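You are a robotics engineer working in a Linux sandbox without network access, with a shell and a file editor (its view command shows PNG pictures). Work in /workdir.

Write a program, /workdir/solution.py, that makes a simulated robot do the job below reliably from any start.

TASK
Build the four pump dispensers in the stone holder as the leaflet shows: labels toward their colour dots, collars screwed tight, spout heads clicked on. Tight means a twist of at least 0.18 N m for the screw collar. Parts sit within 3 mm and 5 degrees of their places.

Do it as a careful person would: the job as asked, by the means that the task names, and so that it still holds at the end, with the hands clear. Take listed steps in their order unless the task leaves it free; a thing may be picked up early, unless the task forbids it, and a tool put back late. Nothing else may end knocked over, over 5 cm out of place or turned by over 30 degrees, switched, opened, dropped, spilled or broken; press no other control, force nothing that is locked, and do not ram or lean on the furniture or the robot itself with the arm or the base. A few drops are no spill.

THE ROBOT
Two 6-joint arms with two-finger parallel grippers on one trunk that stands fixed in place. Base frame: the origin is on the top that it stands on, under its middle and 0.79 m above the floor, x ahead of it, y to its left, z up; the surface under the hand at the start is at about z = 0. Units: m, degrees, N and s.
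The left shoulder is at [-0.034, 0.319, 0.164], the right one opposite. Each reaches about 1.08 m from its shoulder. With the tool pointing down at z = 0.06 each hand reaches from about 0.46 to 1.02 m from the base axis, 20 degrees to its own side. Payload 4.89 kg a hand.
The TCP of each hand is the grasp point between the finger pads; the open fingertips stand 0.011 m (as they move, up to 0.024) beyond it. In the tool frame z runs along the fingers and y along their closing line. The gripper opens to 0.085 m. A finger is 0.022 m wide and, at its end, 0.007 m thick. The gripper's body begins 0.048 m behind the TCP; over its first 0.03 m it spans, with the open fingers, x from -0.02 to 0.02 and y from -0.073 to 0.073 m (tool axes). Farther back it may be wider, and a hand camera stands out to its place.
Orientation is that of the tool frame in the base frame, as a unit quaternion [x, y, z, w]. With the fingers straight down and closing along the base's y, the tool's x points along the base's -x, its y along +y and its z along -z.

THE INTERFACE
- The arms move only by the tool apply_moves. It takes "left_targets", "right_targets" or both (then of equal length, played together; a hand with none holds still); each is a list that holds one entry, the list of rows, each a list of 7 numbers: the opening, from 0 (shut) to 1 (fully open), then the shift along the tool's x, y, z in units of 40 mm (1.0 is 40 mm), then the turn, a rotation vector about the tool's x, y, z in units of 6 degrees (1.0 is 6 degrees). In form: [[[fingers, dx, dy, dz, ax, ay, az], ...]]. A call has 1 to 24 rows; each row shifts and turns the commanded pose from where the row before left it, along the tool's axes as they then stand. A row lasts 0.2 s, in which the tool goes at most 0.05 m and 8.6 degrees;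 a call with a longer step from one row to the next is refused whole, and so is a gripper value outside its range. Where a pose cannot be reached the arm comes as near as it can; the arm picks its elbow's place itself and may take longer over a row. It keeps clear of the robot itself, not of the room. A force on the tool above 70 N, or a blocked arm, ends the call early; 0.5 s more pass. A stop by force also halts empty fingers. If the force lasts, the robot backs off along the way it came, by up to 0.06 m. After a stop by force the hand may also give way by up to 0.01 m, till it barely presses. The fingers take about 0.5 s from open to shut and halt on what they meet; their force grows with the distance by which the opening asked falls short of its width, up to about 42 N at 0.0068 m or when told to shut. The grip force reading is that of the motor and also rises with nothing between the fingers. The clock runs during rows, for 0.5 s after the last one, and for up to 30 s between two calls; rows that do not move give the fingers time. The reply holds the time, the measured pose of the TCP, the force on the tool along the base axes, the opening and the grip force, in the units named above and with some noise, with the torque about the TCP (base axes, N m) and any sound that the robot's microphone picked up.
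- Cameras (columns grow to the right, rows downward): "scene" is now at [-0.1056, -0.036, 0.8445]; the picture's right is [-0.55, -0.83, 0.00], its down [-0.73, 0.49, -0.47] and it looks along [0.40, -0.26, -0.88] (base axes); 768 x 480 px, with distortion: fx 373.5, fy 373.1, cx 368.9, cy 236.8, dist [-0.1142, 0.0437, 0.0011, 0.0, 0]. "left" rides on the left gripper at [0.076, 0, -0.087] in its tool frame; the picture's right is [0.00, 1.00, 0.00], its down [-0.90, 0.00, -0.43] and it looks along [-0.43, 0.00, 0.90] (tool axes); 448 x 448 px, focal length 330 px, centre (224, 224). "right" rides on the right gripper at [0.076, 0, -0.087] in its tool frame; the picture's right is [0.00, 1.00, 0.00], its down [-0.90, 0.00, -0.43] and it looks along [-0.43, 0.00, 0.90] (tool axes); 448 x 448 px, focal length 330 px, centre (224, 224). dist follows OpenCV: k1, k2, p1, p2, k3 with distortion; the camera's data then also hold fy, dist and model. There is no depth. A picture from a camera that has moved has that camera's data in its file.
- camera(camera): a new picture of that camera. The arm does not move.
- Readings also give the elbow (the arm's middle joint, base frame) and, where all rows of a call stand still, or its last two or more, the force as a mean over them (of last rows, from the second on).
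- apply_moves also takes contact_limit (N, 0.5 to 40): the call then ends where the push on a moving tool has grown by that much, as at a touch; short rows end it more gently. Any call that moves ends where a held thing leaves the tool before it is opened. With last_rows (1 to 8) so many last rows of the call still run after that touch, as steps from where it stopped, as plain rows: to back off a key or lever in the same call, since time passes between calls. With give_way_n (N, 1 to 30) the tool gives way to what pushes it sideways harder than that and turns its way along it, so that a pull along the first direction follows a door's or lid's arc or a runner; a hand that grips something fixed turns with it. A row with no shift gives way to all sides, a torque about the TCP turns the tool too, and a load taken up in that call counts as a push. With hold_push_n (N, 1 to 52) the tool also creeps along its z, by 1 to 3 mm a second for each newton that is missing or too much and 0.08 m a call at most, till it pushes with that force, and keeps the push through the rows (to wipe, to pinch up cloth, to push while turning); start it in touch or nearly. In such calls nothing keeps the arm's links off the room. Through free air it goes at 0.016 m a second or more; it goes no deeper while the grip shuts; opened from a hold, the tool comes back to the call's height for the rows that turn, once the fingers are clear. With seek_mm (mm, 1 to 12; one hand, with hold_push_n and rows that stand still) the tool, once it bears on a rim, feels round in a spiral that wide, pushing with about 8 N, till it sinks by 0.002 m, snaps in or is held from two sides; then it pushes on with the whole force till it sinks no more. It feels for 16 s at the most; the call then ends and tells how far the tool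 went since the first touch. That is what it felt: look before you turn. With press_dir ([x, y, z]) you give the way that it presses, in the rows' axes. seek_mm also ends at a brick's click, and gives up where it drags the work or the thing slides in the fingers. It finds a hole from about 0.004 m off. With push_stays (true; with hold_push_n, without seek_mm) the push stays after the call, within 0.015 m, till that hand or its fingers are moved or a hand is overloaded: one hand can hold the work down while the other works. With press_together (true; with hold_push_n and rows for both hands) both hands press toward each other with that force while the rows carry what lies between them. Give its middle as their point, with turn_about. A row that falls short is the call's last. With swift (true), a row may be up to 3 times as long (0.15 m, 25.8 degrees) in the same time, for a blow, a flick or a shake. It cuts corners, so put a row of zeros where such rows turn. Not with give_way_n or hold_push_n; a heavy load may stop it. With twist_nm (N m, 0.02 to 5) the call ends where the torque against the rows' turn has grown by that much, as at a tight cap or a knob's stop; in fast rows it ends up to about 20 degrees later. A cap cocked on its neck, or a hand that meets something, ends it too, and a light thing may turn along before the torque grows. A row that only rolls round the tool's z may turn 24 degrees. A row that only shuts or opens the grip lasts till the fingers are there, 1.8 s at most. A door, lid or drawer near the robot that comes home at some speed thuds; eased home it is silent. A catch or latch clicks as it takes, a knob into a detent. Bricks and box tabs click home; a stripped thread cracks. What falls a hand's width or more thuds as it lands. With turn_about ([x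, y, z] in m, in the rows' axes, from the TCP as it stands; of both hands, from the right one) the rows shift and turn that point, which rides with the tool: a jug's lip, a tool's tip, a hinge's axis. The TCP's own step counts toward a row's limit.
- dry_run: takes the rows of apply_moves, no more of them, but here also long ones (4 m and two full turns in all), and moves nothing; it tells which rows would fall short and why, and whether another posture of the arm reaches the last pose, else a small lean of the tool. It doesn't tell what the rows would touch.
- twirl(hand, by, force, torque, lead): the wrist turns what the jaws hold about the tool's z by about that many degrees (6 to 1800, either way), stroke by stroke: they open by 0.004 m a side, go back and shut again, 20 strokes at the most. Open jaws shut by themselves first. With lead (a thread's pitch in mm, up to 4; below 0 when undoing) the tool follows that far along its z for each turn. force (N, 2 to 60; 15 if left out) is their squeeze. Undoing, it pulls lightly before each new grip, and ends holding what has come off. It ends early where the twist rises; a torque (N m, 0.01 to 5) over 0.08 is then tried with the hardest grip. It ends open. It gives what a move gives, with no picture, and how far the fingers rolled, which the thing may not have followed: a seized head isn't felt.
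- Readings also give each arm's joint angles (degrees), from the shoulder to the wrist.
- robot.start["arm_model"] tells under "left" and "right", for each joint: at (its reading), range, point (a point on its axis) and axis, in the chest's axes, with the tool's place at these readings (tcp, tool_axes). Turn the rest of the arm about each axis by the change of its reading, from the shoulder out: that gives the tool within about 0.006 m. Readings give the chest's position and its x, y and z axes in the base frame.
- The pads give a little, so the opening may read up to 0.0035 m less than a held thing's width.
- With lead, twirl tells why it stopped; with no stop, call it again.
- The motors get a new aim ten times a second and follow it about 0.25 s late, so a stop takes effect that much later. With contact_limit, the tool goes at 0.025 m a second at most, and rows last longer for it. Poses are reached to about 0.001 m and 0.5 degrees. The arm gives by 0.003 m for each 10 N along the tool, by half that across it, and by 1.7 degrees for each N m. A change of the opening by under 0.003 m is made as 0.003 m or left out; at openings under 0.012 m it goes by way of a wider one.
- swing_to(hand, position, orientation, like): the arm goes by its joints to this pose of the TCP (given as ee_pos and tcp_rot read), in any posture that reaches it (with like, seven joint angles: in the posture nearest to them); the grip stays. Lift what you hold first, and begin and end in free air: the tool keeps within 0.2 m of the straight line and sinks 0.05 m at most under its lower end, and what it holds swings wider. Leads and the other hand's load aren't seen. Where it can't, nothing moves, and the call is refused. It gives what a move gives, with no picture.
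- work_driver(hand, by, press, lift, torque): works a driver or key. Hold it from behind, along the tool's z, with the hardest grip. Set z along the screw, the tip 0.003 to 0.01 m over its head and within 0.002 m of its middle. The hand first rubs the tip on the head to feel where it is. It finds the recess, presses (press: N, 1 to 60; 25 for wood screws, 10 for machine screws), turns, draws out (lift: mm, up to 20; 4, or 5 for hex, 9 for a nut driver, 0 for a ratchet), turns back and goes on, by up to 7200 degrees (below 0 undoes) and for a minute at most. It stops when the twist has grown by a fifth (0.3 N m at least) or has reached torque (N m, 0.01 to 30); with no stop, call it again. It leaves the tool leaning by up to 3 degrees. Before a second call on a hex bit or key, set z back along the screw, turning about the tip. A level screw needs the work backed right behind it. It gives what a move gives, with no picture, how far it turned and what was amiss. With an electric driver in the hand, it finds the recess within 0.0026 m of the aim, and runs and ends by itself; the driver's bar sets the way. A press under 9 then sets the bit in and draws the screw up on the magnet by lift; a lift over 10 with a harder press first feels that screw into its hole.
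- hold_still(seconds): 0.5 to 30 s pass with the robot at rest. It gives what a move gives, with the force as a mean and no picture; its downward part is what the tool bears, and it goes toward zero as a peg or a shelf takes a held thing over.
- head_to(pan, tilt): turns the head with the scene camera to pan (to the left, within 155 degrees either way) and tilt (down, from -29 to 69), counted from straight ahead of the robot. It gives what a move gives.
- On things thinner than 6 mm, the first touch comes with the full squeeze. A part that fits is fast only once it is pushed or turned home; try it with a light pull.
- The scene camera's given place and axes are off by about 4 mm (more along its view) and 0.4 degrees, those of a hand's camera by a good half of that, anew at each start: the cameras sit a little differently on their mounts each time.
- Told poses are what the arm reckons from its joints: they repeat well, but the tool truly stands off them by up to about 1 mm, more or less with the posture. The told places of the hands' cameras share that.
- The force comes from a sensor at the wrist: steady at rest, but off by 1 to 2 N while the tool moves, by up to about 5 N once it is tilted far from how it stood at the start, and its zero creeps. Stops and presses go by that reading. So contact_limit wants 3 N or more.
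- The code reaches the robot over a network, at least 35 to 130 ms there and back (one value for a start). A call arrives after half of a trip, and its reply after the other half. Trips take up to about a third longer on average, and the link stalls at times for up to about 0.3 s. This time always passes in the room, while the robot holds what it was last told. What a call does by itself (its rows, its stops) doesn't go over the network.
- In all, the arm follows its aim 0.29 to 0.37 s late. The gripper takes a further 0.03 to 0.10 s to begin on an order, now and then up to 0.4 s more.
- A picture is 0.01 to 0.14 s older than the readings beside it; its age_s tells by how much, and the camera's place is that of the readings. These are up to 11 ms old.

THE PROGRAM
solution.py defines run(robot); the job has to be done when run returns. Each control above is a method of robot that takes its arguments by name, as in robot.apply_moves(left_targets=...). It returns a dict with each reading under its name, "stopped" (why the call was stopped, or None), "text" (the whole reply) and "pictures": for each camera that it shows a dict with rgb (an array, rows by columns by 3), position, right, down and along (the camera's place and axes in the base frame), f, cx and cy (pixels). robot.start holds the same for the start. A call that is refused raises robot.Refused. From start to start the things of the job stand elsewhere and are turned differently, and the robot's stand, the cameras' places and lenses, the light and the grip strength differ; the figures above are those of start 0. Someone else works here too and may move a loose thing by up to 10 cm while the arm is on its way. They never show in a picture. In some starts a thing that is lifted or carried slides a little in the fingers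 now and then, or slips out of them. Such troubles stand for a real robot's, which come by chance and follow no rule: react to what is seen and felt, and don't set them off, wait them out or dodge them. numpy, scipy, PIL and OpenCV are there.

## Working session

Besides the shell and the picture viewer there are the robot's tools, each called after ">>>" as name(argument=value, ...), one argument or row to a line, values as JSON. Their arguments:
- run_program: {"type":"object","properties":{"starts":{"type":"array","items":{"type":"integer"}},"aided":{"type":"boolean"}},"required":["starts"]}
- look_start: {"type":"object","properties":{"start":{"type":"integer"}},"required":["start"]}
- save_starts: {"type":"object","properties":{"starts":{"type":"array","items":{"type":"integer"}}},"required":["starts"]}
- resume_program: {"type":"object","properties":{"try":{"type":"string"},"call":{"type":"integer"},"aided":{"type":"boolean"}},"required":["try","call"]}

Start 0 reads:
time: 0.0
left_ee_pos: [0.3835, -0.0607, 0.3057]
left_tcp_rot: [0.0, 1.0, 0.0, 0.0]
left_wrist_force: [0.0, 0.0, 0.0]
left_moment: [0.0, 0.0, 0.0]
left_gripper_width: 0.0853
left_grasp_force: 0.0
left_joint angles: [42.7, 9.9, 0.0, 85.2, 95.1, 90.0, 42.7]
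left_elbow: [0.109, 0.3649, 0.5831]
right_ee_pos: [0.1401, -0.6589, 0.309]
right_tcp_rot: [-0.001, 1.0, -0.001, 0.0]
right_wrist_force: [0.0, 0.0, 0.0]
right_moment: [0.0, 0.0, 0.0]
right_gripper_width: 0.0853
right_grasp_force: 0.0
right_joint angles: [140.7, -88.5, 0.0, 105.0, 16.6, 89.9, 140.6]
right_elbow: [0.384, -0.6939, 0.1751]
chest position: [0.0001, -0.0001, 0.164]
chest axes: [[1.0, 0.0, 0.0], [0.0, 1.0, 0.0], [0.0, 0.0, 1.0]]
head pan, tilt: [-33.5, 61.7]
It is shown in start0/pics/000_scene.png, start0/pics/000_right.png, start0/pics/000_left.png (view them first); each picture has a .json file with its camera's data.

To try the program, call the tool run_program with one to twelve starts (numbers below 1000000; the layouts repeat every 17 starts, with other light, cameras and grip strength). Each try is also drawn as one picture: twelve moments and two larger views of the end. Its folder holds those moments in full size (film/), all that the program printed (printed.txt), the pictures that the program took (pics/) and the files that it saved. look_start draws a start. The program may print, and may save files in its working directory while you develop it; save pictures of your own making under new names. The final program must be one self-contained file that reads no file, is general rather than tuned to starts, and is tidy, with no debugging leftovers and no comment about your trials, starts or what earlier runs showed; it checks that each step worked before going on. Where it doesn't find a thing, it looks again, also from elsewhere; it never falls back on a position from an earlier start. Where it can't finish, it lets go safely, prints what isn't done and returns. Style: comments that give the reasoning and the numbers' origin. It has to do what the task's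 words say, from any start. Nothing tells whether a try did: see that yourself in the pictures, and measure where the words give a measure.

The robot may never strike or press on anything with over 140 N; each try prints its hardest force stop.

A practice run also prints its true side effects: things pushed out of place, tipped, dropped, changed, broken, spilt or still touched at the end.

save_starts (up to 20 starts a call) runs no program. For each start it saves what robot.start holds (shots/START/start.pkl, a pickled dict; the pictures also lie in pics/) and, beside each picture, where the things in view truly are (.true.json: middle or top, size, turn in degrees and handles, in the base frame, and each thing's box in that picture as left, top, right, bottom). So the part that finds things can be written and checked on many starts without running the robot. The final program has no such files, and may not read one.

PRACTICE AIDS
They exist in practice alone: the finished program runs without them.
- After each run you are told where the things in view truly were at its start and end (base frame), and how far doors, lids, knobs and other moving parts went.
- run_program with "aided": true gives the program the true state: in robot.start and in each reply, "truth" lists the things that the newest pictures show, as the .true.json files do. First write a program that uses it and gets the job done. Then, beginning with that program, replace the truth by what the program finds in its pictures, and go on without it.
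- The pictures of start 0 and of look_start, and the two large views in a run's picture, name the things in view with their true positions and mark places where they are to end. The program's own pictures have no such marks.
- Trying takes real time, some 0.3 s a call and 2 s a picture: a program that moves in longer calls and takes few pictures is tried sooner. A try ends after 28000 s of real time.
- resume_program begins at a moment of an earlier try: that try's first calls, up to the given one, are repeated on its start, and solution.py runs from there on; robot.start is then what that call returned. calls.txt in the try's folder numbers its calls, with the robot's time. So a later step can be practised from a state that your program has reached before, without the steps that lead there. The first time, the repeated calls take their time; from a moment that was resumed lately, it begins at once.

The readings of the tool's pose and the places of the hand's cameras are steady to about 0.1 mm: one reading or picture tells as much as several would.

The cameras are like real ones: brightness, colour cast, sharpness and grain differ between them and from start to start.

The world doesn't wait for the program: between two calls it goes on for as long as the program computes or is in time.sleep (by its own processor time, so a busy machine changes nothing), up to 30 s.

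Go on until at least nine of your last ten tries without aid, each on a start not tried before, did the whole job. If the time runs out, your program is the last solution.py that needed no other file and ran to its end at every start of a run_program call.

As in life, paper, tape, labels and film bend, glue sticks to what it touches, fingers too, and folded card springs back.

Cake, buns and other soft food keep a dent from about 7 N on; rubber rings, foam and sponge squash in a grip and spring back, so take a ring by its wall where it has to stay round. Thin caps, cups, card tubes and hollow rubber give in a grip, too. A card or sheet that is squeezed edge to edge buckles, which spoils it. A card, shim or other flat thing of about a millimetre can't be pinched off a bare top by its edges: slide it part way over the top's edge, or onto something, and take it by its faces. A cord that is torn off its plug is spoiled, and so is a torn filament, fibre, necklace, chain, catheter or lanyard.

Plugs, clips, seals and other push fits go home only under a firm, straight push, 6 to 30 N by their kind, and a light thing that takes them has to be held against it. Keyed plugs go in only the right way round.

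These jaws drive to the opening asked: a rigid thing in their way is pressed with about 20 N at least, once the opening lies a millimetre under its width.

```bash
cd /workdir; ls -laR . | head -50; cat start0/pics/*.json; nproc; free -g; python3 -c "import cv2, numpy, scipy; print(cv2.__version__, numpy.__version__, scipy.__version__)"
```

```text
.:
total 16
drwxr-xr-x  4 agent agent 4096 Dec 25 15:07 .
drwxr-xr-x 22 root  root  4096 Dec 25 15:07 ..
drwxr-xr-x  2 agent agent 4096 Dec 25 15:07 pics
drwxr-xr-x  3 agent agent 4096 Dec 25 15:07 start0

./pics:
total 8
drwxr-xr-x 2 agent agent 4096 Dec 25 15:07 .
drwxr-xr-x 4 agent agent 4096 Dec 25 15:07 ..

./start0:
total 12
drwxr-xr-x 3 agent agent 4096 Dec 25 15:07 .
drwxr-xr-x 4 agent agent 4096 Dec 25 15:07 ..
drwxr-xr-x 2 agent agent 4096 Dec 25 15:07 pics

./start0/pics:
total 1136
drwxr-xr-x 2 agent agent   4096 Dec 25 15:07 .
drwxr-xr-x 3 agent agent   4096 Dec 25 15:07 ..
-rw-r--r-- 1 agent agent    195 Jan  1  1970 000_left.json
-rw-r--r-- 1 agent agent 307128 Jan  1  1970 000_left.png
-rw-r--r-- 1 agent agent    196 Jan  1  1970 000_right.json
-rw-r--r-- 1 agent agent 255457 Jan  1  1970 000_right.png
-rw-r--r-- 1 agent agent    274 Jan  1  1970 000_scene.json
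-rw-r--r-- 1 agent agent 574097 Jan  1  1970 000_scene.png
{"position": [0.3084, -0.0603, 0.393], "right": [0.0006, 1.0, 0.0014], "down": [0.9024, -0.0012, 0.4307], "along": [0.4307, 0.0011, -0.9024], "f": 329.8, "cx": 224.0, "cy": 224.0, "age_s": 0.037}{"position": [0.0648, -0.6587, 0.3966], "right": [-0.0017, 1.0, 0.0009], "down": [0.9029, 0.0012, 0.4299], "along": [0.4299, 0.0016, -0.9029], "f": 329.8, "cx": 224.0, "cy": 224.0, "age_s": 0.044}{"position": [-0.1056, -0.036, 0.8445], "right": [-0.5523, -0.8336, 0.0], "down": [-0.7337, 0.4861, -0.4747], "along": [0.3957, -0.2622, -0.8801], "f": 373.5, "cx": 368.9, "cy": 236.8, "fy": 373.1, "dist": [-0.1142, 0.0437, 0.0011, 0.0, 0], "model": "radial", "age_s": 0.04}2
               total        used        free      shared  buff/cache   available
Mem:               3           0           3           0           0           3
Swap:              0           0           0
4.12.0 2.3.5 1.16.1
```

View /workdir/start0/pics/000_scene.png

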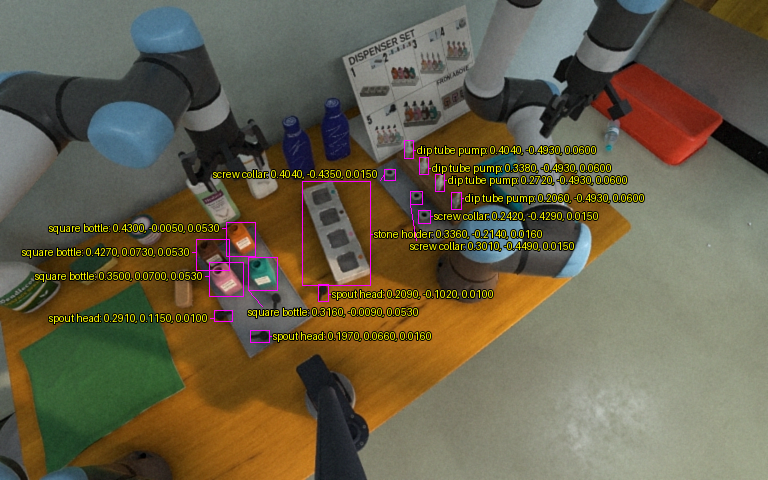

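View /workdir/start0/pics/000_right.png

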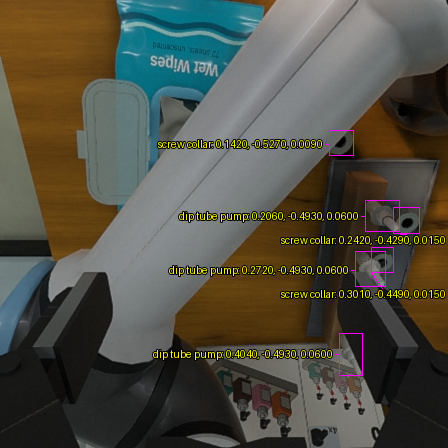

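View /workdir/start0/pics/000_left.png

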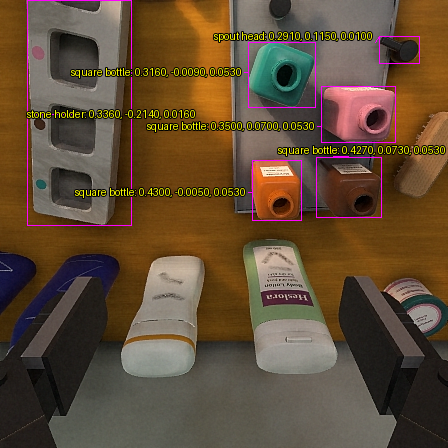

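>>> save_starts(
  starts=[0,1,2,3,4,5,6,7,8,9,10,11,12,13,14,15,16],
)

```text
shots/0: start.pkl, pics/000_scene.true.json, pics/000_right.true.json, pics/000_left.true.json
shots/1: start.pkl, pics/000_scene.true.json, pics/000_right.true.json, pics/000_left.true.json
shots/2: start.pkl, pics/000_scene.true.json, pics/000_right.true.json, pics/000_left.true.json
shots/3: start.pkl, pics/000_scene.true.json, pics/000_right.true.json, pics/000_left.true.json
shots/4: start.pkl, pics/000_scene.true.json, pics/000_right.true.json, pics/000_left.true.json
shots/5: start.pkl, pics/000_scene.true.json, pics/000_right.true.json, pics/000_left.true.json
shots/6: start.pkl, pics/000_scene.true.json, pics/000_right.true.json, pics/000_left.true.json
shots/7: start.pkl, pics/000_scene.true.json, pics/000_right.true.json, pics/000_left.true.json
shots/8: start.pkl, pics/000_scene.true.json, pics/000_right.true.json, pics/000_left.true.json
shots/9: start.pkl, pics/000_scene.true.json, pics/000_right.true.json, pics/000_left.true.json
shots/10: start.pkl, pics/000_scene.true.json, pics/000_right.true.json, pics/000_left.true.json
shots/11: start.pkl, pics/000_scene.true.json, pics/000_right.true.json, pics/000_left.true.json
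shots/12: start.pkl, pics/000_scene.true.json, pics/000_right.true.json, pics/000_left.true.json
shots/13: start.pkl, pics/000_scene.true.json, pics/000_right.true.json, pics/000_left.true.json
shots/14: start.pkl, pics/000_scene.true.json, pics/000_right.true.json, pics/000_left.true.json
shots/15: start.pkl, pics/000_scene.true.json, pics/000_right.true.json, pics/000_left.true.json
shots/16: start.pkl, pics/000_scene.true.json, pics/000_right.true.json, pics/000_left.true.json
```

```bash
cd /workdir; ls shots/0 shots/0/pics; cat shots/0/pics/000_scene.true.json; echo; python3 -c "
import pickle
d=pickle.load(open('shots/0/start.pkl','rb'))
for k,v in d.items():
    if k=='pictures':
        for c,p in v.items(): print(c,{a:(b if a!='rgb' else b.shape) for a,b in p.items()})
    else: print(k,':',v)
"; pip list 2>/dev/null
```

```text
shots/0:
pics
start.pkl

shots/0/pics:
000_left.json
000_left.png
000_left.true.json
000_right.json
000_right.png
000_right.true.json
000_scene.json
000_scene.png
000_scene.true.json
{"time_s": 0.0, "things": [{"name": "stone holder", "centre": [0.336, -0.214, 0.016], "size": [0.28, 0.086, 0.032], "yaw": -12.0, "tilt": 0, "foot_top_z": [0.0, 0.032], "box": [302, 181, 370, 285]}, {"name": "square bottle", "centre": [0.43, -0.005, 0.053], "size": [0.044, 0.044, 0.093], "yaw": -88.0, "tilt": 0, "foot_top_z": [0.006, 0.099], "box": [226, 222, 255, 256]}, {"name": "square bottle", "centre": [0.35, 0.07, 0.053], "size": [0.044, 0.044, 0.093], "yaw": -88.0, "tilt": 0, "foot_top_z": [0.006, 0.099], "box": [209, 262, 243, 296]}, {"name": "square bottle", "centre": [0.427, 0.073, 0.053], "size": [0.044, 0.044, 0.093], "yaw": -88.0, "tilt": 0, "foot_top_z": [0.006, 0.099], "box": [196, 239, 229, 270]}, {"name": "square bottle", "centre": [0.316,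 -0.009, 0.053], "size": [0.044, 0.044, 0.093], "yaw": -108.0, "tilt": 0, "foot_top_z": [0.006, 0.099], "box": [248, 257, 277, 290]}, {"name": "dip tube pump", "centre": [0.206, -0.493, 0.06], "size": [0.023, 0.023, 0.102], "yaw": -90.0, "tilt": 0, "foot_top_z": [0.009, 0.111], "box": [451, 192, 461, 209]}, {"name": "dip tube pump", "centre": [0.272, -0.493, 0.06], "size": [0.023, 0.023, 0.102], "yaw": -90.0, "tilt": 0, "foot_top_z": [0.009, 0.111], "box": [435, 174, 444, 191]}, {"name": "dip tube pump", "centre": [0.338, -0.493, 0.06], "size": [0.023, 0.023, 0.102], "yaw": -90.0, "tilt": 0, "foot_top_z": [0.009, 0.111], "box": [419, 157, 428, 174]}, {"name": "dip tube pump", "centre": [0.404, -0.493, 0.06], "size": [0.023, 0.023, 0.102], "yaw": -90.0, "tilt": 0, "foot_top_z": [0.009, 0.111], "box": [404, 140, 413, 158]}, {"name": "screw collar", "centre": [0.242, -0.429, 0.015], "size": [0.03, 0.03, 0.017], "yaw": -5.0, "tilt": 0, "foot_top_z": [0.006, 0.023], "box": [418, 210, 430, 223]}, {"name": "spout head", "centre": [0.291, 0.115, 0.01], "size": [0.02, 0.04, 0.02], "yaw": -20.0, "tilt": 0, "foot_top_z": [0.0, 0.02], "box": [214, 310, 232, 321]}, {"name": "screw collar", "centre": [0.142, -0.527, 0.009], "size": [0.03, 0.03, 0.017], "yaw": -29.0, "tilt": 0, "foot_top_z": [0.0, 0.017]}, {"name": "spout head", "centre": [0.209, -0.102, 0.01], "size": [0.02, 0.04, 0.02], "yaw": -140.0, "tilt": 0, "foot_top_z": [0.0, 0.02], "box": [318, 284, 328, 301]}, {"name": "screw collar", "centre": [0.301, -0.449, 0.015], "size": [0.03, 0.03, 0.017], "yaw": -78.0, "tilt": 0, "foot_top_z": [0.006, 0.023], "box": [410, 191, 422, 204]}, {"name": "spout head", "centre": [0.197, 0.066, 0.016], "size": [0.02, 0.04, 0.02], "yaw": 157.0, "tilt": 0, "foot_top_z": [0.006, 0.026], "box": [250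, 330, 269, 342]}, {"name": "screw collar", "centre": [0.404, -0.435, 0.015], "size": [0.03, 0.03, 0.017], "yaw": -90.0, "tilt": 0, "foot_top_z": [0.006, 0.023], "box": [384, 169, 395, 180]}]}
stopped : None
text : time: 0.0
left_ee_pos: [0.3835, -0.0607, 0.3057]
left_tcp_rot: [0.0, 1.0, 0.0, 0.0]
left_wrist_force: [0.0, 0.0, 0.0]
left_moment: [0.0, 0.0, 0.0]
left_gripper_width: 0.0853
left_grasp_force: 0.0
left_joint angles: [42.7, 9.9, 0.0, 85.2, 95.1, 90.0, 42.7]
left_elbow: [0.109, 0.3649, 0.5831]
right_ee_pos: [0.1401, -0.6589, 0.309]
right_tcp_rot: [-0.001, 1.0, -0.001, 0.0]
right_wrist_force: [0.0, 0.0, 0.0]
right_moment: [0.0, 0.0, 0.0]
right_gripper_width: 0.0853
right_grasp_force: 0.0
right_joint angles: [140.7, -88.5, 0.0, 105.0, 16.6, 89.9, 140.6]
right_elbow: [0.384, -0.6939, 0.1751]
chest position: [0.0001, -0.0001, 0.164]
chest axes: [[1.0, 0.0, 0.0], [0.0, 1.0, 0.0], [0.0, 0.0, 1.0]]
head pan, tilt: [-33.5, 61.7]
time : 0.0
left_ee_pos : [0.3835, -0.0607, 0.3057]
left_tcp_rot : [0.0, 1.0, 0.0, 0.0]
left_wrist_force : [0.0, 0.0, 0.0]
left_moment : [0.0, 0.0, 0.0]
left_gripper_width : 0.0853
left_grasp_force : 0.0
left_joint angles : [42.7, 9.9, 0.0, 85.2, 95.1, 90.0, 42.7]
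left_elbow : [0.109, 0.3649, 0.5831]
right_ee_pos : [0.1401, -0.6589, 0.309]
right_tcp_rot : [-0.001, 1.0, -0.001, 0.0]
right_wrist_force : [0.0, 0.0, 0.0]
right_moment : [0.0, 0.0, 0.0]
right_gripper_width : 0.0853
right_grasp_force : 0.0
right_joint angles : [140.7, -88.5, 0.0, 105.0, 16.6, 89.9, 140.6]
right_elbow : [0.384, -0.6939, 0.1751]
chest position : [0.0001, -0.0001, 0.164]
chest axes : [[1.0, 0.0, 0.0], [0.0, 1.0, 0.0], [0.0, 0.0, 1.0]]
head pan, tilt : [-33.5, 61.7]
scene {'position': array([-0.1056, -0.036 ,  0.8445]), 'right': array([-0.5523, -0.8336,  0.    ]), 'down': array([-0.7337,  0.4861, -0.4747]), 'along': array([ 0.3957, -0.2622, -0.8801]), 'f': 373.5, 'cx': 368.9, 'cy': 236.8, 'fy': 373.1, 'dist': array([-0.1142,  0.0437,  0.0011,  0.    ,  0.    ]), 'model': 'radial', 'age_s': 0.04, 'rgb': (480, 768, 3)}
right {'position': array([ 0.0648, -0.6587,  0.3966]), 'right': array([-1.7e-03,  1.0e+00,  9.0e-04]), 'down': array([0.9029, 0.0012, 0.4299]), 'along': array([ 0.4299,  0.0016, -0.9029]), 'f': 329.8, 'cx': 224.0, 'cy': 224.0, 'age_s': 0.044, 'rgb': (448, 448, 3)}
left {'position': array([ 0.3084, -0.0603,  0.393 ]), 'right': array([6.0e-04, 1.0e+00, 1.4e-03]), 'down': array([ 0.9024, -0.0012,  0.4307]), 'along': array([ 0.4307,  0.0011, -0.9024]), 'f': 329.8, 'cx': 224.0, 'cy': 224.0, 'age_s': 0.037, 'rgb': (448, 448, 3)}
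arm_model : {'left': {'at': [42.68, 9.92, 0.0, 85.17, 95.12, 89.99, 42.68], 'range': [[-170.0, 170.0], [-95.0, 112.0], [0.0, 0.0], [2.0, 164.0], [-66.0, 273.0], [-170.0, 170.0], [-175.0, 175.0]], 'point': [[0.06, 0.42, 0.0], [-0.0336, 0.3185, 0.0], [-0.0336, 0.3185, 0.0], [0.1091, 0.3652, 0.4187], [0.3961, 0.1005, 0.3839], [0.31, 0.0072, 0.3839], [0.3836, -0.0607, 0.2839]], 'axis': [[0.0, 0.0, -1.0], [0.6779, 0.7352, 0.0], [0.0, 0.0, 0.0], [0.6779, 0.7352, 0.0], [-0.6779, -0.7352, 0.0], [0.7352, -0.6779, 0.0004], [-0.0001, 0.0004, 1.0]], 'slides': [False, False, False, False, False, False, False], 'tcp': [0.3836, -0.0607, 0.1419], 'tool_axes': [[-1.0, 0.0, -0.0001], [0.0, 1.0, -0.0004], [0.0001, -0.0004, -1.0]]}, 'right': {'at': [140.73, -88.48, 0.0, 105.05, 16.56, 89.92, 140.62], 'range': [[-170.0, 170.0], [-95.0, 112.0], [0.0, 0.0], [2.0, 164.0], [-66.0, 273.0], [-170.0, 170.0], [-175.0, 175.0]], 'point': [[0.06, -0.42, 0.0], [-0.0274, -0.5268, 0.0], [-0.0274, -0.5268, 0.0], [0.3845, -0.6943, 0.0113], [0.298, -0.6236, 0.387], [0.2176, -0.7219, 0.387], [0.1401, -0.6587, 0.287]], 'axis': [[0.0, 0.0, 1.0], [-0.633, -0.7742, 0.0], [0.0, 0.0, 0.0], [-0.633, -0.7742, 0.0], [0.633, 0.7742, 0.0], [0.7742, -0.633, 0.0], [-0.0009, -0.001, -1.0]], 'slides': [False, False, False, False, False, False, False], 'tcp': [0.1399, -0.6589, 0.145], 'tool_axes': [[-1.0, -0.0019, 0.0009], [-0.0019, 1.0, -0.001], [-0.0009, -0.001, -1.0]]}}
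```

>>> look_start(
  start=1,
)

```text
time: 0.0
left_ee_pos: [0.3885, -0.0198, 0.34]
left_tcp_rot: [0.002, 1.0, 0.001, 0.0]
left_wrist_force: [0.0, 0.0, 0.0]
left_moment: [0.0, 0.0, 0.0]
left_gripper_width: 0.0853
left_grasp_force: 0.1
left_joint angles: [39.2, 5.5, 0.0, 85.3, 90.7, 90.1, 39.0]
left_elbow: [0.0869, 0.3891, 0.587]
right_ee_pos: [0.2075, -1.1377, 0.3107]
right_tcp_rot: [0.001, 1.0, 0.0, 0.001]
right_wrist_force: [0.0, 0.0, 0.0]
right_moment: [0.0, 0.0, 0.0]
right_gripper_width: 0.0853
right_grasp_force: 0.0
right_joint angles: [-88.9, 32.6, 0.0, 52.9, 85.5, 89.9, -88.8]
right_elbow: [0.071, -0.649, 0.522]
chest position: [-0.0001, 0.0001, 0.1638]
chest axes: [[1.0, -0.0002, 0.0], [0.0002, 1.0, 0.0], [0.0, 0.0, 1.0]]
head pan, tilt: [-39.7, 68.8]
pictures: runs/002_start1/pics/000_scene.png, runs/002_start1/pics/000_right.png, runs/002_start1/pics/000_left.png
```

```bash
cd /workdir; mkdir -p tmp; python3 -c "
import cv2, numpy as np
for g in range(3):
    ims=[]
    for s in range(g*6,min(17,g*6+6)):
        im=cv2.imread(f'shots/{s}/pics/000_scene.png'); cv2.putText(im,str(s),(10,30),0,1,(0,255,255),2); ims.append(im)
    while len(ims)<6: ims.append(np.zeros_like(ims[0]))
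    cv2.imwrite(f'tmp/sc{g}.png',np.vstack([np.hstack(ims[i:i+2]) for i in (0,2,4)]))
"
python3 -c "
import json,pickle
for s in range(17):
    d=pickle.load(open(f'shots/{s}/start.pkl','rb'))
    print('==',s,d['left_ee_pos'],d['right_ee_pos'],d['head pan, tilt'],d['pictures']['scene']['position'], d['arm_model']['left']['point'][0], d['chest position'])
    print('   ',d['left_joint angles'],d['right_joint angles'])
    t=json.load(open(f'shots/{s}/pics/000_scene.true.json'))['things']
    from collections import defaultdict
    g=defaultdict(list)
    for x in t: g[x['name']].append((x['centre'],x['yaw'],x['tilt']))
    for k,v in g.items(): print('  ',k,[x['size'] for x in t if x['name']==k][0],' '.join(f'({c[0]:.3f},{c[1]:.3f},{c[2]:.3f};{y:.0f}{\"\" if not tl else \" T\"+str(tl)})' for c,y,tl in v))
"
```

```text
== 0 [0.3835, -0.0607, 0.3057] [0.1401, -0.6589, 0.309] [-33.5, 61.7] [-0.1056 -0.036   0.8445] [0.06, 0.42, 0.0] [0.0001, -0.0001, 0.164]
    [42.7, 9.9, 0.0, 85.2, 95.1, 90.0, 42.7] [140.7, -88.5, 0.0, 105.0, 16.6, 89.9, 140.6]
   stone holder [0.28, 0.086, 0.032] (0.336,-0.214,0.016;-12)
   square bottle [0.044, 0.044, 0.093] (0.430,-0.005,0.053;-88) (0.350,0.070,0.053;-88) (0.427,0.073,0.053;-88) (0.316,-0.009,0.053;-108)
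   dip tube pump [0.023, 0.023, 0.102] (0.206,-0.493,0.060;-90) (0.272,-0.493,0.060;-90) (0.338,-0.493,0.060;-90) (0.404,-0.493,0.060;-90)
   screw collar [0.03, 0.03, 0.017] (0.242,-0.429,0.015;-5) (0.142,-0.527,0.009;-29) (0.301,-0.449,0.015;-78) (0.404,-0.435,0.015;-90)
   spout head [0.02, 0.04, 0.02] (0.291,0.115,0.010;-20) (0.209,-0.102,0.010;-140) (0.197,0.066,0.016;157)
== 1 [0.3885, -0.0198, 0.34] [0.2075, -1.1377, 0.3107] [-39.7, 68.8] [-0.1166 -0.036   0.8371] [0.06, 0.42, 0.0] [-0.0001, 0.0001, 0.1638]
    [39.2, 5.5, 0.0, 85.3, 90.7, 90.1, 39.0] [-88.9, 32.6, 0.0, 52.9, 85.5, 89.9, -88.8]Traceback (most recent call last):
  File "<string>", line 10, in <module>
    for x in t: g[x['name']].append((x['centre'],x['yaw'],x['tilt']))
                                                 ~^^^^^^^
KeyError: 'yaw'
```

View /workdir/tmp/sc0.png

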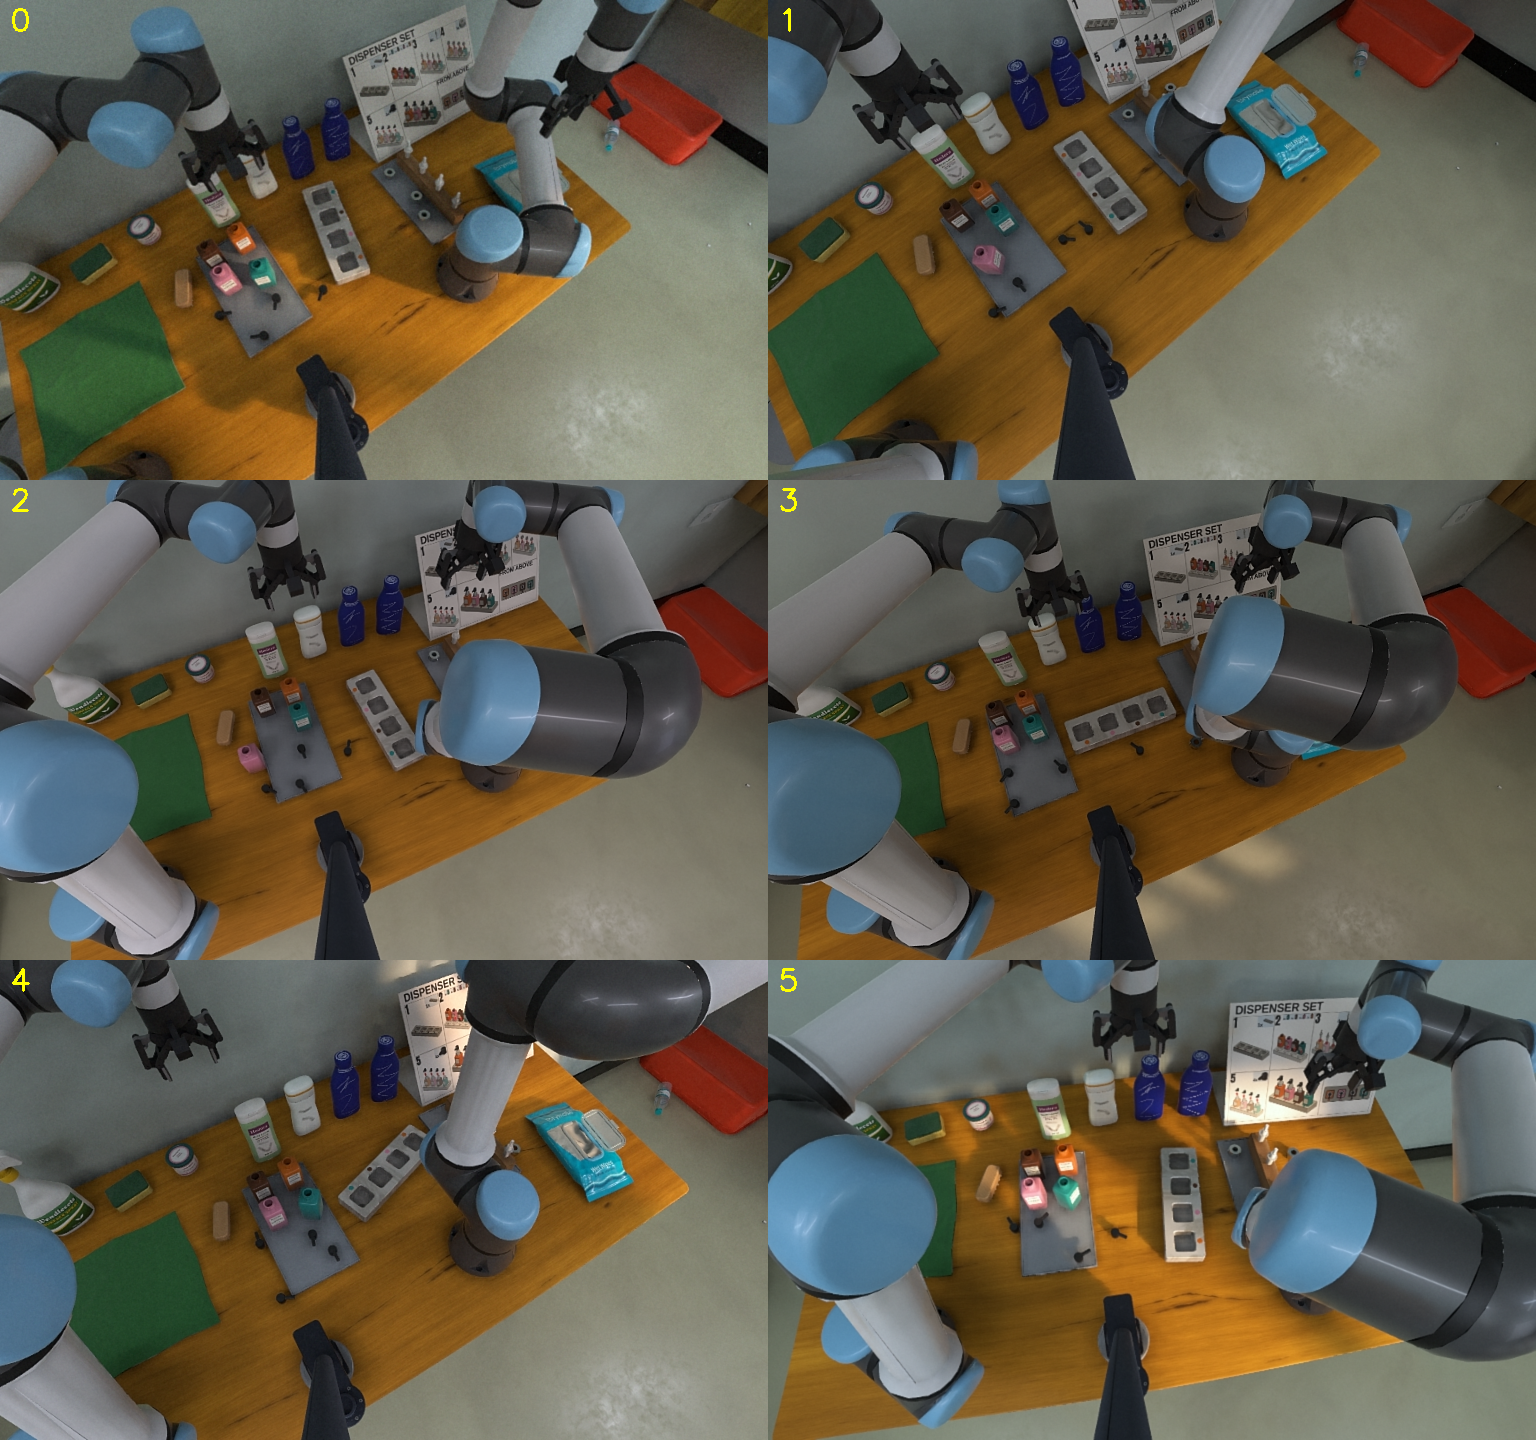

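```bash
cd /workdir; python3 -c "
import json,pickle
for s in range(17):
    d=pickle.load(open(f'shots/{s}/start.pkl','rb'))
    print('==',s,d['left_ee_pos'],d['right_ee_pos'],d['head pan, tilt'],d['pictures']['scene']['position'], d['arm_model']['left']['point'][0],d['arm_model']['right']['point'][0], d['chest position'])
    print('   ',d['left_joint angles'],d['right_joint angles'])
    t=json.load(open(f'shots/{s}/pics/000_scene.true.json'))['things']
    from collections import defaultdict
    g=defaultdict(list)
    for x in t: g[x['name']].append((x.get('centre',x.get('top')),x.get('yaw',999),x.get('tilt',0)))
    for k,v in g.items(): print('  ',k[:8],' '.join(f'({c[0]:.3f},{c[1]:.3f},{c[2]:.3f};{y:.0f}{\"\" if not tl else \" T\"+str(tl)})' for c,y,tl in v))
"; grep -o '{[^{]*}' shots/1/pics/000_scene.true.json | grep -v yaw
```

```text
== 0 [0.3835, -0.0607, 0.3057] [0.1401, -0.6589, 0.309] [-33.5, 61.7] [-0.1056 -0.036   0.8445] [0.06, 0.42, 0.0] [0.06, -0.42, 0.0] [0.0001, -0.0001, 0.164]
    [42.7, 9.9, 0.0, 85.2, 95.1, 90.0, 42.7] [140.7, -88.5, 0.0, 105.0, 16.6, 89.9, 140.6]
   stone ho (0.336,-0.214,0.016;-12)
   square b (0.430,-0.005,0.053;-88) (0.350,0.070,0.053;-88) (0.427,0.073,0.053;-88) (0.316,-0.009,0.053;-108)
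   dip tube (0.206,-0.493,0.060;-90) (0.272,-0.493,0.060;-90) (0.338,-0.493,0.060;-90) (0.404,-0.493,0.060;-90)
   screw co (0.242,-0.429,0.015;-5) (0.142,-0.527,0.009;-29) (0.301,-0.449,0.015;-78) (0.404,-0.435,0.015;-90)
   spout he (0.291,0.115,0.010;-20) (0.209,-0.102,0.010;-140) (0.197,0.066,0.016;157)
== 1 [0.3885, -0.0198, 0.34] [0.2075, -1.1377, 0.3107] [-39.7, 68.8] [-0.1166 -0.036   0.8371] [0.06, 0.42, 0.0] [0.06, -0.42, 0.0] [-0.0001, 0.0001, 0.1638]
    [39.2, 5.5, 0.0, 85.3, 90.7, 90.1, 39.0] [-88.9, 32.6, 0.0, 52.9, 85.5, 89.9, -88.8]
   stone ho (0.297,-0.257,0.016;177)
   square b (0.420,-0.021,0.053;-90) (0.281,0.054,0.053;-43) (0.420,0.057,0.053;-90) (0.343,-0.021,0.053;-90)
   dip tube (0.404,-0.493,0.060;-90)
   spout he (0.185,0.105,0.010;-17) (0.221,-0.160,0.010;101) (0.200,0.034,0.016;-86) (0.223,-0.109,0.010;-43)
   screw co (0.259,-0.431,0.015;-123) (0.405,-0.583,0.009;162) (0.404,-0.435,0.015;-90)
   flip lid (0.535,0.002,0.179;999)
   bottle c (0.561,-0.124,0.150;-87)
   lotion b (0.535,0.002,0.087;-90)
== 2 [0.466, -0.0864, 0.3119] [0.4106, -0.468, 0.2832] [-22.3, 62.5] [-0.1005 -0.0245  0.8437] [0.06, 0.42, 0.0] [0.06, -0.42, 0.0] [-0.0, 0.0, 0.164]
    [39.3, 19.7, 0.0, 71.8, 91.4, 90.0, 39.4] [-30.1, -22.7, 0.0, 117.3, 94.7, 90.0, -30.1]
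   stone ho (0.275,-0.221,0.016;-175)
   square b (0.420,-0.021,0.053;-90) (0.282,0.123,0.047;-180) (0.420,0.057,0.053;-90) (0.343,-0.021,0.053;-90)
   dip tube (0.338,-0.493,0.060;-90) (0.404,-0.493,0.060;-90)
   spout he (0.200,0.108,0.010;-45) (0.262,0.004,0.016;-88) (0.177,0.032,0.016;-73) (0.232,-0.106,0.010;61)
   screw co (0.289,-0.436,0.015;-164) (0.352,-0.574,0.009;-79) (0.404,-0.435,0.015;-90)
   flip lid (0.535,0.002,0.179;999)
   bottle c (0.561,-0.124,0.150;-87)
== 3 [0.4705, -0.0625, 0.2562] [0.3991, -0.5301, 0.2496] [-22.0, 63.5] [-0.1014 -0.0236  0.8426] [0.06, 0.42, 0.0] [0.06, -0.42, 0.0] [0.0002, -0.0001, 0.1638]
    [37.4, 18.3, 0.0, 81.9, 100.1, 90.0, 37.4] [-39.9, -21.5, 0.0, 121.5, 100.1, 90.1, -40.0]
   stone ho (0.290,-0.130,0.016;-90)
   square b (0.411,0.082,0.053;-89) (0.332,0.158,0.053;-89) (0.409,0.160,0.053;-89) (0.334,0.080,0.053;-89)
   dip tube (0.338,-0.393,0.060;-90) (0.404,-0.393,0.060;-90)
   spout he (0.254,0.187,0.016;-142) (0.228,0.054,0.016;116) (0.174,0.192,0.016;-149) (0.202,-0.140,0.010;119)
   screw co (0.159,-0.284,0.009;-88) (0.365,-0.473,0.009;-104) (0.435,-0.476,0.009;96)
   bottle c (0.559,-0.143,0.185;-88) (0.561,-0.024,0.150;-87)
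== 4 [0.5611, -0.0239, 0.3214] [0.2085, -0.9104, 0.3578] [-30.0, 61.7] [-0.1035 -0.0327  0.8446] [0.06, 0.42, 0.0] [0.06, -0.42, 0.0] [-0.0001, -0.0002, 0.1641]
    [30.0, 22.7, 0.0, 66.3, 89.0, 90.0, 30.0] [-88.4, 0.4, 0.0, 88.1, 88.4, 89.9, -88.4]
   stone ho (0.327,-0.336,0.016;110)
   square b (0.420,-0.121,0.053;-90) (0.343,-0.043,0.053;-90) (0.420,-0.043,0.053;-90) (0.324,-0.127,0.053;54)
   dip tube (0.206,-0.593,0.060;-90)
   screw co (0.225,-0.654,0.009;-74) (0.343,-0.660,0.009;167)
   spout he (0.167,0.014,0.010;-26) (0.258,-0.096,0.016;-109) (0.318,0.013,0.010;85) (0.201,-0.121,0.016;-90)
   flip lid (0.535,-0.098,0.179;999)
   lotion b (0.535,-0.098,0.087;-90)
   bottle c (0.561,-0.224,0.150;-87)
   lid (0.610,0.100,0.048;-60)
== 5 [0.4654, -0.093, 0.3116] [0.3848, -0.4847, 0.2517] [-8.6, 63.2] [-0.0972 -0.0094  0.8429] [0.06, 0.42, 0.0] [0.06, -0.42, 0.0] [0.0001, 0.0, 0.1638]
    [39.8, 20.4, 0.0, 70.9, 91.3, 90.0, 39.8] [-35.1, -25.9, 0.0, 123.6, 97.7, 90.0, -35.1]
   stone ho (0.285,-0.174,0.016;-8)
   square b (0.420,0.079,0.053;-90) (0.343,0.157,0.053;-90) (0.420,0.157,0.053;-90) (0.333,0.082,0.053;-38)
   dip tube (0.272,-0.393,0.060;-90) (0.338,-0.393,0.060;-90) (0.404,-0.393,0.060;-90)
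   spout he (0.289,0.218,0.010;118) (0.191,0.064,0.016;23) (0.288,0.148,0.016;39) (0.228,-0.021,0.010;-35)
   screw co (0.255,-0.338,0.015;151) (0.377,-0.484,0.009;158) (0.404,-0.335,0.015;-90)
   bottle c (0.559,-0.143,0.185;-88)
== 6 [0.4721, -0.0531, 0.2789] [0.2103, -1.1422, 0.2573] [-32.0, 62.1] [-0.1051 -0.0343  0.8441] [0.06, 0.42, 0.0] [0.06, -0.42, 0.0] [-0.0001, -0.0001, 0.1641]
    [36.6, 16.9, 0.0, 80.3, 97.2, 90.0, 36.6] [-88.7, 33.3, 0.0, 59.6, 93.0, 89.9, -88.8]
   stone ho (0.274,-0.235,0.016;-92)
   square b (0.425,-0.031,0.053;-136) (0.343,0.057,0.053;-90) (0.420,0.057,0.053;-90) (0.343,-0.021,0.053;-90)
   dip tube (0.404,-0.493,0.060;-90)
   spout he (0.282,0.105,0.010;21) (0.182,-0.146,0.010;-86) (0.167,0.109,0.010;21) (0.185,-0.055,0.016;-37)
   screw co (0.410,-0.567,0.009;-79) (0.403,-0.448,0.015;-130)
   flip lid (0.535,0.002,0.179;999)
   bottle c (0.561,-0.124,0.150;-87) (0.559,-0.243,0.185;-88)
   lotion b (0.535,0.002,0.087;-90)
== 7 [0.4735, -0.0376, 0.2754] [0.2082, -1.1376, 0.2277] [-24.4, 61.1] [-0.0999 -0.0272  0.8452] [0.06, 0.42, 0.0] [0.06, -0.42, 0.0] [0.0, 0.0, 0.1641]
    [35.3, 15.5, 0.0, 82.7, 98.3, 90.0, 35.4] [-88.8, 33.0, 0.0, 64.4, 97.4, 90.0, -88.9]
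   stone ho (0.299,-0.296,0.016;178)
   square b (0.417,-0.022,0.053;-91) (0.341,0.057,0.053;-91) (0.418,0.056,0.053;-91) (0.340,-0.021,0.053;-91)
   dip tube (0.404,-0.493,0.060;-90)
   spout he (0.264,0.077,0.016;-25) (0.206,-0.136,0.010;-47) (0.197,0.047,0.016;163) (0.264,-0.029,0.016;-28)
   screw co (0.344,-0.419,0.015;50)
   flip lid (0.535,0.002,0.179;999)
   bottle c (0.561,-0.124,0.150;-87) (0.559,-0.243,0.185;-88)
   lotion b (0.535,0.002,0.087;-90)
   powder b (0.561,-0.124,0.074;-87)
== 8 [0.4674, -0.082, 0.3232] [0.4768, -0.5673, 0.3325] [-20.0, 63.9] [-0.1012 -0.0214  0.842 ] [0.06, 0.42, 0.0] [0.06, -0.42, 0.0] [0.0, 0.0001, 0.164]
    [39.0, 19.4, 0.0, 70.6, 89.8, 90.0, 39.0] [-37.2, -9.7, 0.0, 100.9, 91.4, 89.8, -37.2]
   stone ho (0.333,-0.136,0.016;-62)
   square b (0.416,0.093,0.053;-88) (0.337,0.168,0.053;-88) (0.414,0.171,0.053;-88) (0.339,0.090,0.053;-88)
   dip tube (0.339,-0.391,0.060;-88) (0.405,-0.389,0.060;-88)
   spout he (0.266,0.140,0.016;95) (0.188,0.037,0.010;-167) (0.178,0.138,0.016;-20) (0.196,-0.190,0.010;154)
   screw co (0.296,-0.349,0.015;102) (0.338,-0.484,0.009;-95) (0.392,-0.482,0.009;-140)
   bottle c (0.559,-0.143,0.185;-88) (0.561,-0.024,0.150;-87)
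== 9 [0.4727, -0.0421, 0.2861] [0.2082, -1.1367, 0.2282] [-15.5, 61.0] [-0.0963 -0.0176  0.8453] [0.06, 0.42, 0.0] [0.06, -0.42, 0.0] [-0.0002, 0.0001, 0.1641]
    [35.7, 15.8, 0.0, 80.8, 96.5, 89.9, 35.7] [-88.8, 32.8, 0.0, 64.6, 97.6, 90.1, -88.8]
   stone ho (0.317,-0.255,0.016;-8)
   square b (0.441,-0.025,0.053;-90) (0.364,0.053,0.053;-90) (0.441,0.053,0.053;-90) (0.364,-0.025,0.053;-90)
   dip tube (0.404,-0.493,0.060;-90)
   spout he (0.287,0.024,0.016;-152) (0.274,-0.052,0.016;58) (0.229,0.025,0.016;8) (0.201,-0.121,0.010;-40)
   screw co (0.400,-0.547,0.009;-72) (0.404,-0.435,0.015;-90)
   flip lid (0.535,0.002,0.179;999)
   bottle c (0.561,-0.124,0.150;-87) (0.559,-0.243,0.185;-88)
   lotion b (0.535,0.002,0.087;-90)
== 10 [0.4703, -0.0659, 0.2624] [0.4893, -0.6261, 0.3455] [-5.6, 64.9] [-0.099  -0.006   0.8409] [0.06, 0.42, 0.0] [0.06, -0.42, 0.0] [-0.0001, -0.0, 0.1641]
    [37.7, 18.5, 0.0, 80.7, 99.2, 90.0, 37.6] [-42.0, -4.8, 0.0, 94.8, 90.1, 90.0, -41.9]
   stone ho (0.254,-0.209,0.016;179)
   square b (0.420,0.079,0.053;-90) (0.240,0.145,0.053;-178) (0.379,0.165,0.053;-50) (0.343,0.079,0.053;-90)
   dip tube (0.338,-0.393,0.060;-90) (0.404,-0.393,0.060;-90)
   spout he (0.265,0.222,0.010;153) (0.188,-0.005,0.010;-171) (0.183,0.209,0.010;79) (0.219,-0.059,0.010;-103)
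   screw co (0.272,-0.335,0.015;-90) (0.404,-0.335,0.015;-90)
   bottle c (0.559,-0.143,0.185;-88) (0.561,-0.024,0.150;-87)
   flip lid (0.535,0.102,0.179;999)
== 11 [0.4654, -0.093, 0.2634] [0.2091, -1.1415, 0.2266] [-41.3, 67.5] [-0.1164 -0.0383  0.8383] [0.06, 0.42, 0.0] [0.06, -0.42, 0.0] [0.0001, -0.0002, 0.1641]
    [39.8, 20.9, 0.0, 77.2, 98.2, 90.0, 39.8] [-88.8, 33.7, 0.0, 63.5, 97.1, 90.0, -88.8]
   stone ho (0.295,-0.231,0.016;-94)
   square b (0.420,-0.021,0.053;-90) (0.339,0.072,0.053;-176) (0.420,0.057,0.053;-90) (0.318,-0.017,0.053;-120)
   dip tube (0.404,-0.493,0.060;-90)
   spout he (0.164,0.126,0.010;-141) (0.194,-0.099,0.010;-149) (0.189,0.044,0.016;-81) (0.207,-0.210,0.010;7)
   screw co (0.184,-0.379,0.009;70) (0.338,-0.435,0.015;-90)
   flip lid (0.535,0.002,0.179;999)
   bottle c (0.561,-0.124,0.150;-87) (0.559,-0.243,0.185;-88)
   lotion b (0.535,0.002,0.087;-90)
== 12 [0.3848, -0.055, 0.3524] [0.3112, -0.4671, 0.2854] [-17.6, 63.9] [-0.1004 -0.0189  0.842 ] [0.06, 0.42, 0.0] [0.06, -0.42, 0.0] [-0.0, 0.0001, 0.164]
    [42.2, 9.1, 0.0, 79.2, 88.4, 90.0, 42.1] [-42.1, -39.9, 0.0, 124.5, 84.6, 90.1, -42.2]
   stone ho (0.272,-0.199,0.016;-3)
   square b (0.430,0.082,0.053;-90) (0.353,0.160,0.053;-90) (0.430,0.160,0.053;-90) (0.353,0.082,0.053;-90)
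   dip tube (0.206,-0.393,0.060;-90) (0.272,-0.393,0.060;-90) (0.338,-0.393,0.060;-90) (0.404,-0.393,0.060;-90)
   screw co (0.184,-0.330,0.015;-72) (0.272,-0.335,0.015;-90) (0.417,-0.463,0.009;168) (0.404,-0.335,0.015;-90)
   spout he (0.220,0.114,0.016;112) (0.283,0.053,0.016;0) (0.174,0.210,0.010;64)
== 13 [0.5596, -0.0408, 0.3253] [0.44, -0.6109, 0.2704] [-27.1, 62.0] [-0.1023 -0.0295  0.8441] [0.06, 0.42, 0.0] [0.06, -0.42, 0.0] [-0.0, -0.0001, 0.164]
    [31.3, 24.2, 0.0, 63.5, 87.7, 90.0, 31.3] [-45.0, -11.3, 0.0, 111.4, 100.3, 90.0, -45.1]
   stone ho (0.304,-0.186,0.016;-153)
   square b (0.420,0.029,0.053;-90) (0.343,0.107,0.053;-90) (0.420,0.107,0.053;-90) (0.343,0.029,0.053;-90)
   dip tube (0.338,-0.443,0.060;-90) (0.404,-0.443,0.060;-90)
   spout he (0.238,0.094,0.016;-3) (0.259,0.020,0.016;8) (0.209,0.174,0.010;137) (0.192,0.040,0.016;-66)
   screw co (0.385,-0.526,0.009;-27) (0.340,-0.373,0.015;-81)
   flip lid (0.535,0.052,0.179;999)
   bottle c (0.561,-0.074,0.150;-87) (0.559,-0.193,0.185;-88)
== 14 [0.4657, -0.0938, 0.3109] [0.207, -0.9188, 0.2788] [-25.7, 61.9] [-0.1014 -0.0282  0.8442] [0.06, 0.42, 0.0] [0.06, -0.42, 0.0] [0.0, -0.0001, 0.164]
    [39.9, 20.4, 0.0, 71.0, 91.6, 90.0, 39.7] [-88.5, 2.2, 0.0, 97.7, 99.9, 90.0, -88.4]
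   stone ho (0.248,-0.248,0.016;14)
   square b (0.422,-0.074,0.053;-90) (0.345,0.004,0.053;-90) (0.422,0.004,0.053;-90) (0.345,-0.074,0.053;-90)
   dip tube (0.211,-0.552,0.060;-87) (0.409,-0.541,0.060;-87)
   spout he (0.271,0.020,0.016;-22) (0.265,-0.074,0.016;-90) (0.190,0.076,0.010;146) (0.208,-0.055,0.016;-70)
   screw co (0.375,-0.475,0.015;-15) (0.424,-0.475,0.015;176)
   flip lid (0.535,-0.048,0.179;999)
   bottle c (0.561,-0.174,0.150;-87)
   lotion b (0.535,-0.048,0.087;-90)
== 15 [0.3882, -0.0183, 0.347] [0.2074, -1.013, 0.228] [-33.0, 58.0] [-0.1016 -0.0379  0.849 ] [0.06, 0.42, 0.0] [0.06, -0.42, 0.0] [0.0002, -0.0, 0.164]
    [39.0, 5.2, 0.0, 84.6, 89.9, 90.0, 39.0] [-88.7, 16.1, 0.0, 89.0, 105.1, 90.1, -88.7]
   stone ho (0.332,-0.159,0.016;7)
   square b (0.420,-0.021,0.053;-90) (0.343,0.057,0.053;-90) (0.420,0.057,0.053;-90) (0.343,-0.021,0.053;-90)
   dip tube (0.404,-0.493,0.060;-90)
   spout he (0.313,0.120,0.010;135) (0.197,-0.303,0.010;-66) (0.187,0.051,0.016;-157) (0.270,-0.018,0.016;-120)
   screw co (0.416,-0.585,0.009;178) (0.404,-0.435,0.015;-90)
   flip lid (0.535,0.002,0.179;999)
   bottle c (0.561,-0.124,0.150;-87)
   lotion b (0.535,0.002,0.087;-90)
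   wipes li (0.139,-0.771,0.055;999)
== 16 [0.4732, -0.0383, 0.2693] [0.3489, -0.5025, 0.3531] [-21.3, 63.0] [-0.1007 -0.0232  0.8431] [0.06, 0.42, 0.0] [0.06, -0.42, 0.0] [0.0, 0.0002, 0.1641]
    [35.4, 15.7, 0.0, 83.4, 99.1, 90.0, 35.4] [-42.3, -30.8, 0.0, 111.1, 80.5, 90.1, -42.4]
   stone ho (0.297,-0.242,0.016;-17)
   square b (0.420,-0.021,0.053;-90) (0.343,0.057,0.053;-90) (0.435,0.065,0.053;111) (0.343,-0.021,0.053;-90)
   dip tube (0.272,-0.493,0.060;-90) (0.338,-0.493,0.060;-90) (0.404,-0.493,0.060;-90)
   screw co (0.220,-0.448,0.015;-8) (0.281,-0.419,0.015;158) (0.314,-0.581,0.009;-143) (0.382,-0.576,0.009;137)
   spout he (0.239,0.078,0.016;-156) (0.194,-0.105,0.010;21) (0.180,0.117,0.010;-59) (0.204,-0.031,0.016;131)
{"name": "flip lid", "centre": [0.535, 0.002, 0.179], "handles": [[0.514, 0.002, 0.183]], "moves": "turns", "axis": [0.0, 1.0, 0.0], "pivot": [0.554, 0.002, 0.173], "now": -0.0, "shut_open": [0.0, 150.0], "box": [142, 124, 176, 151]}
```

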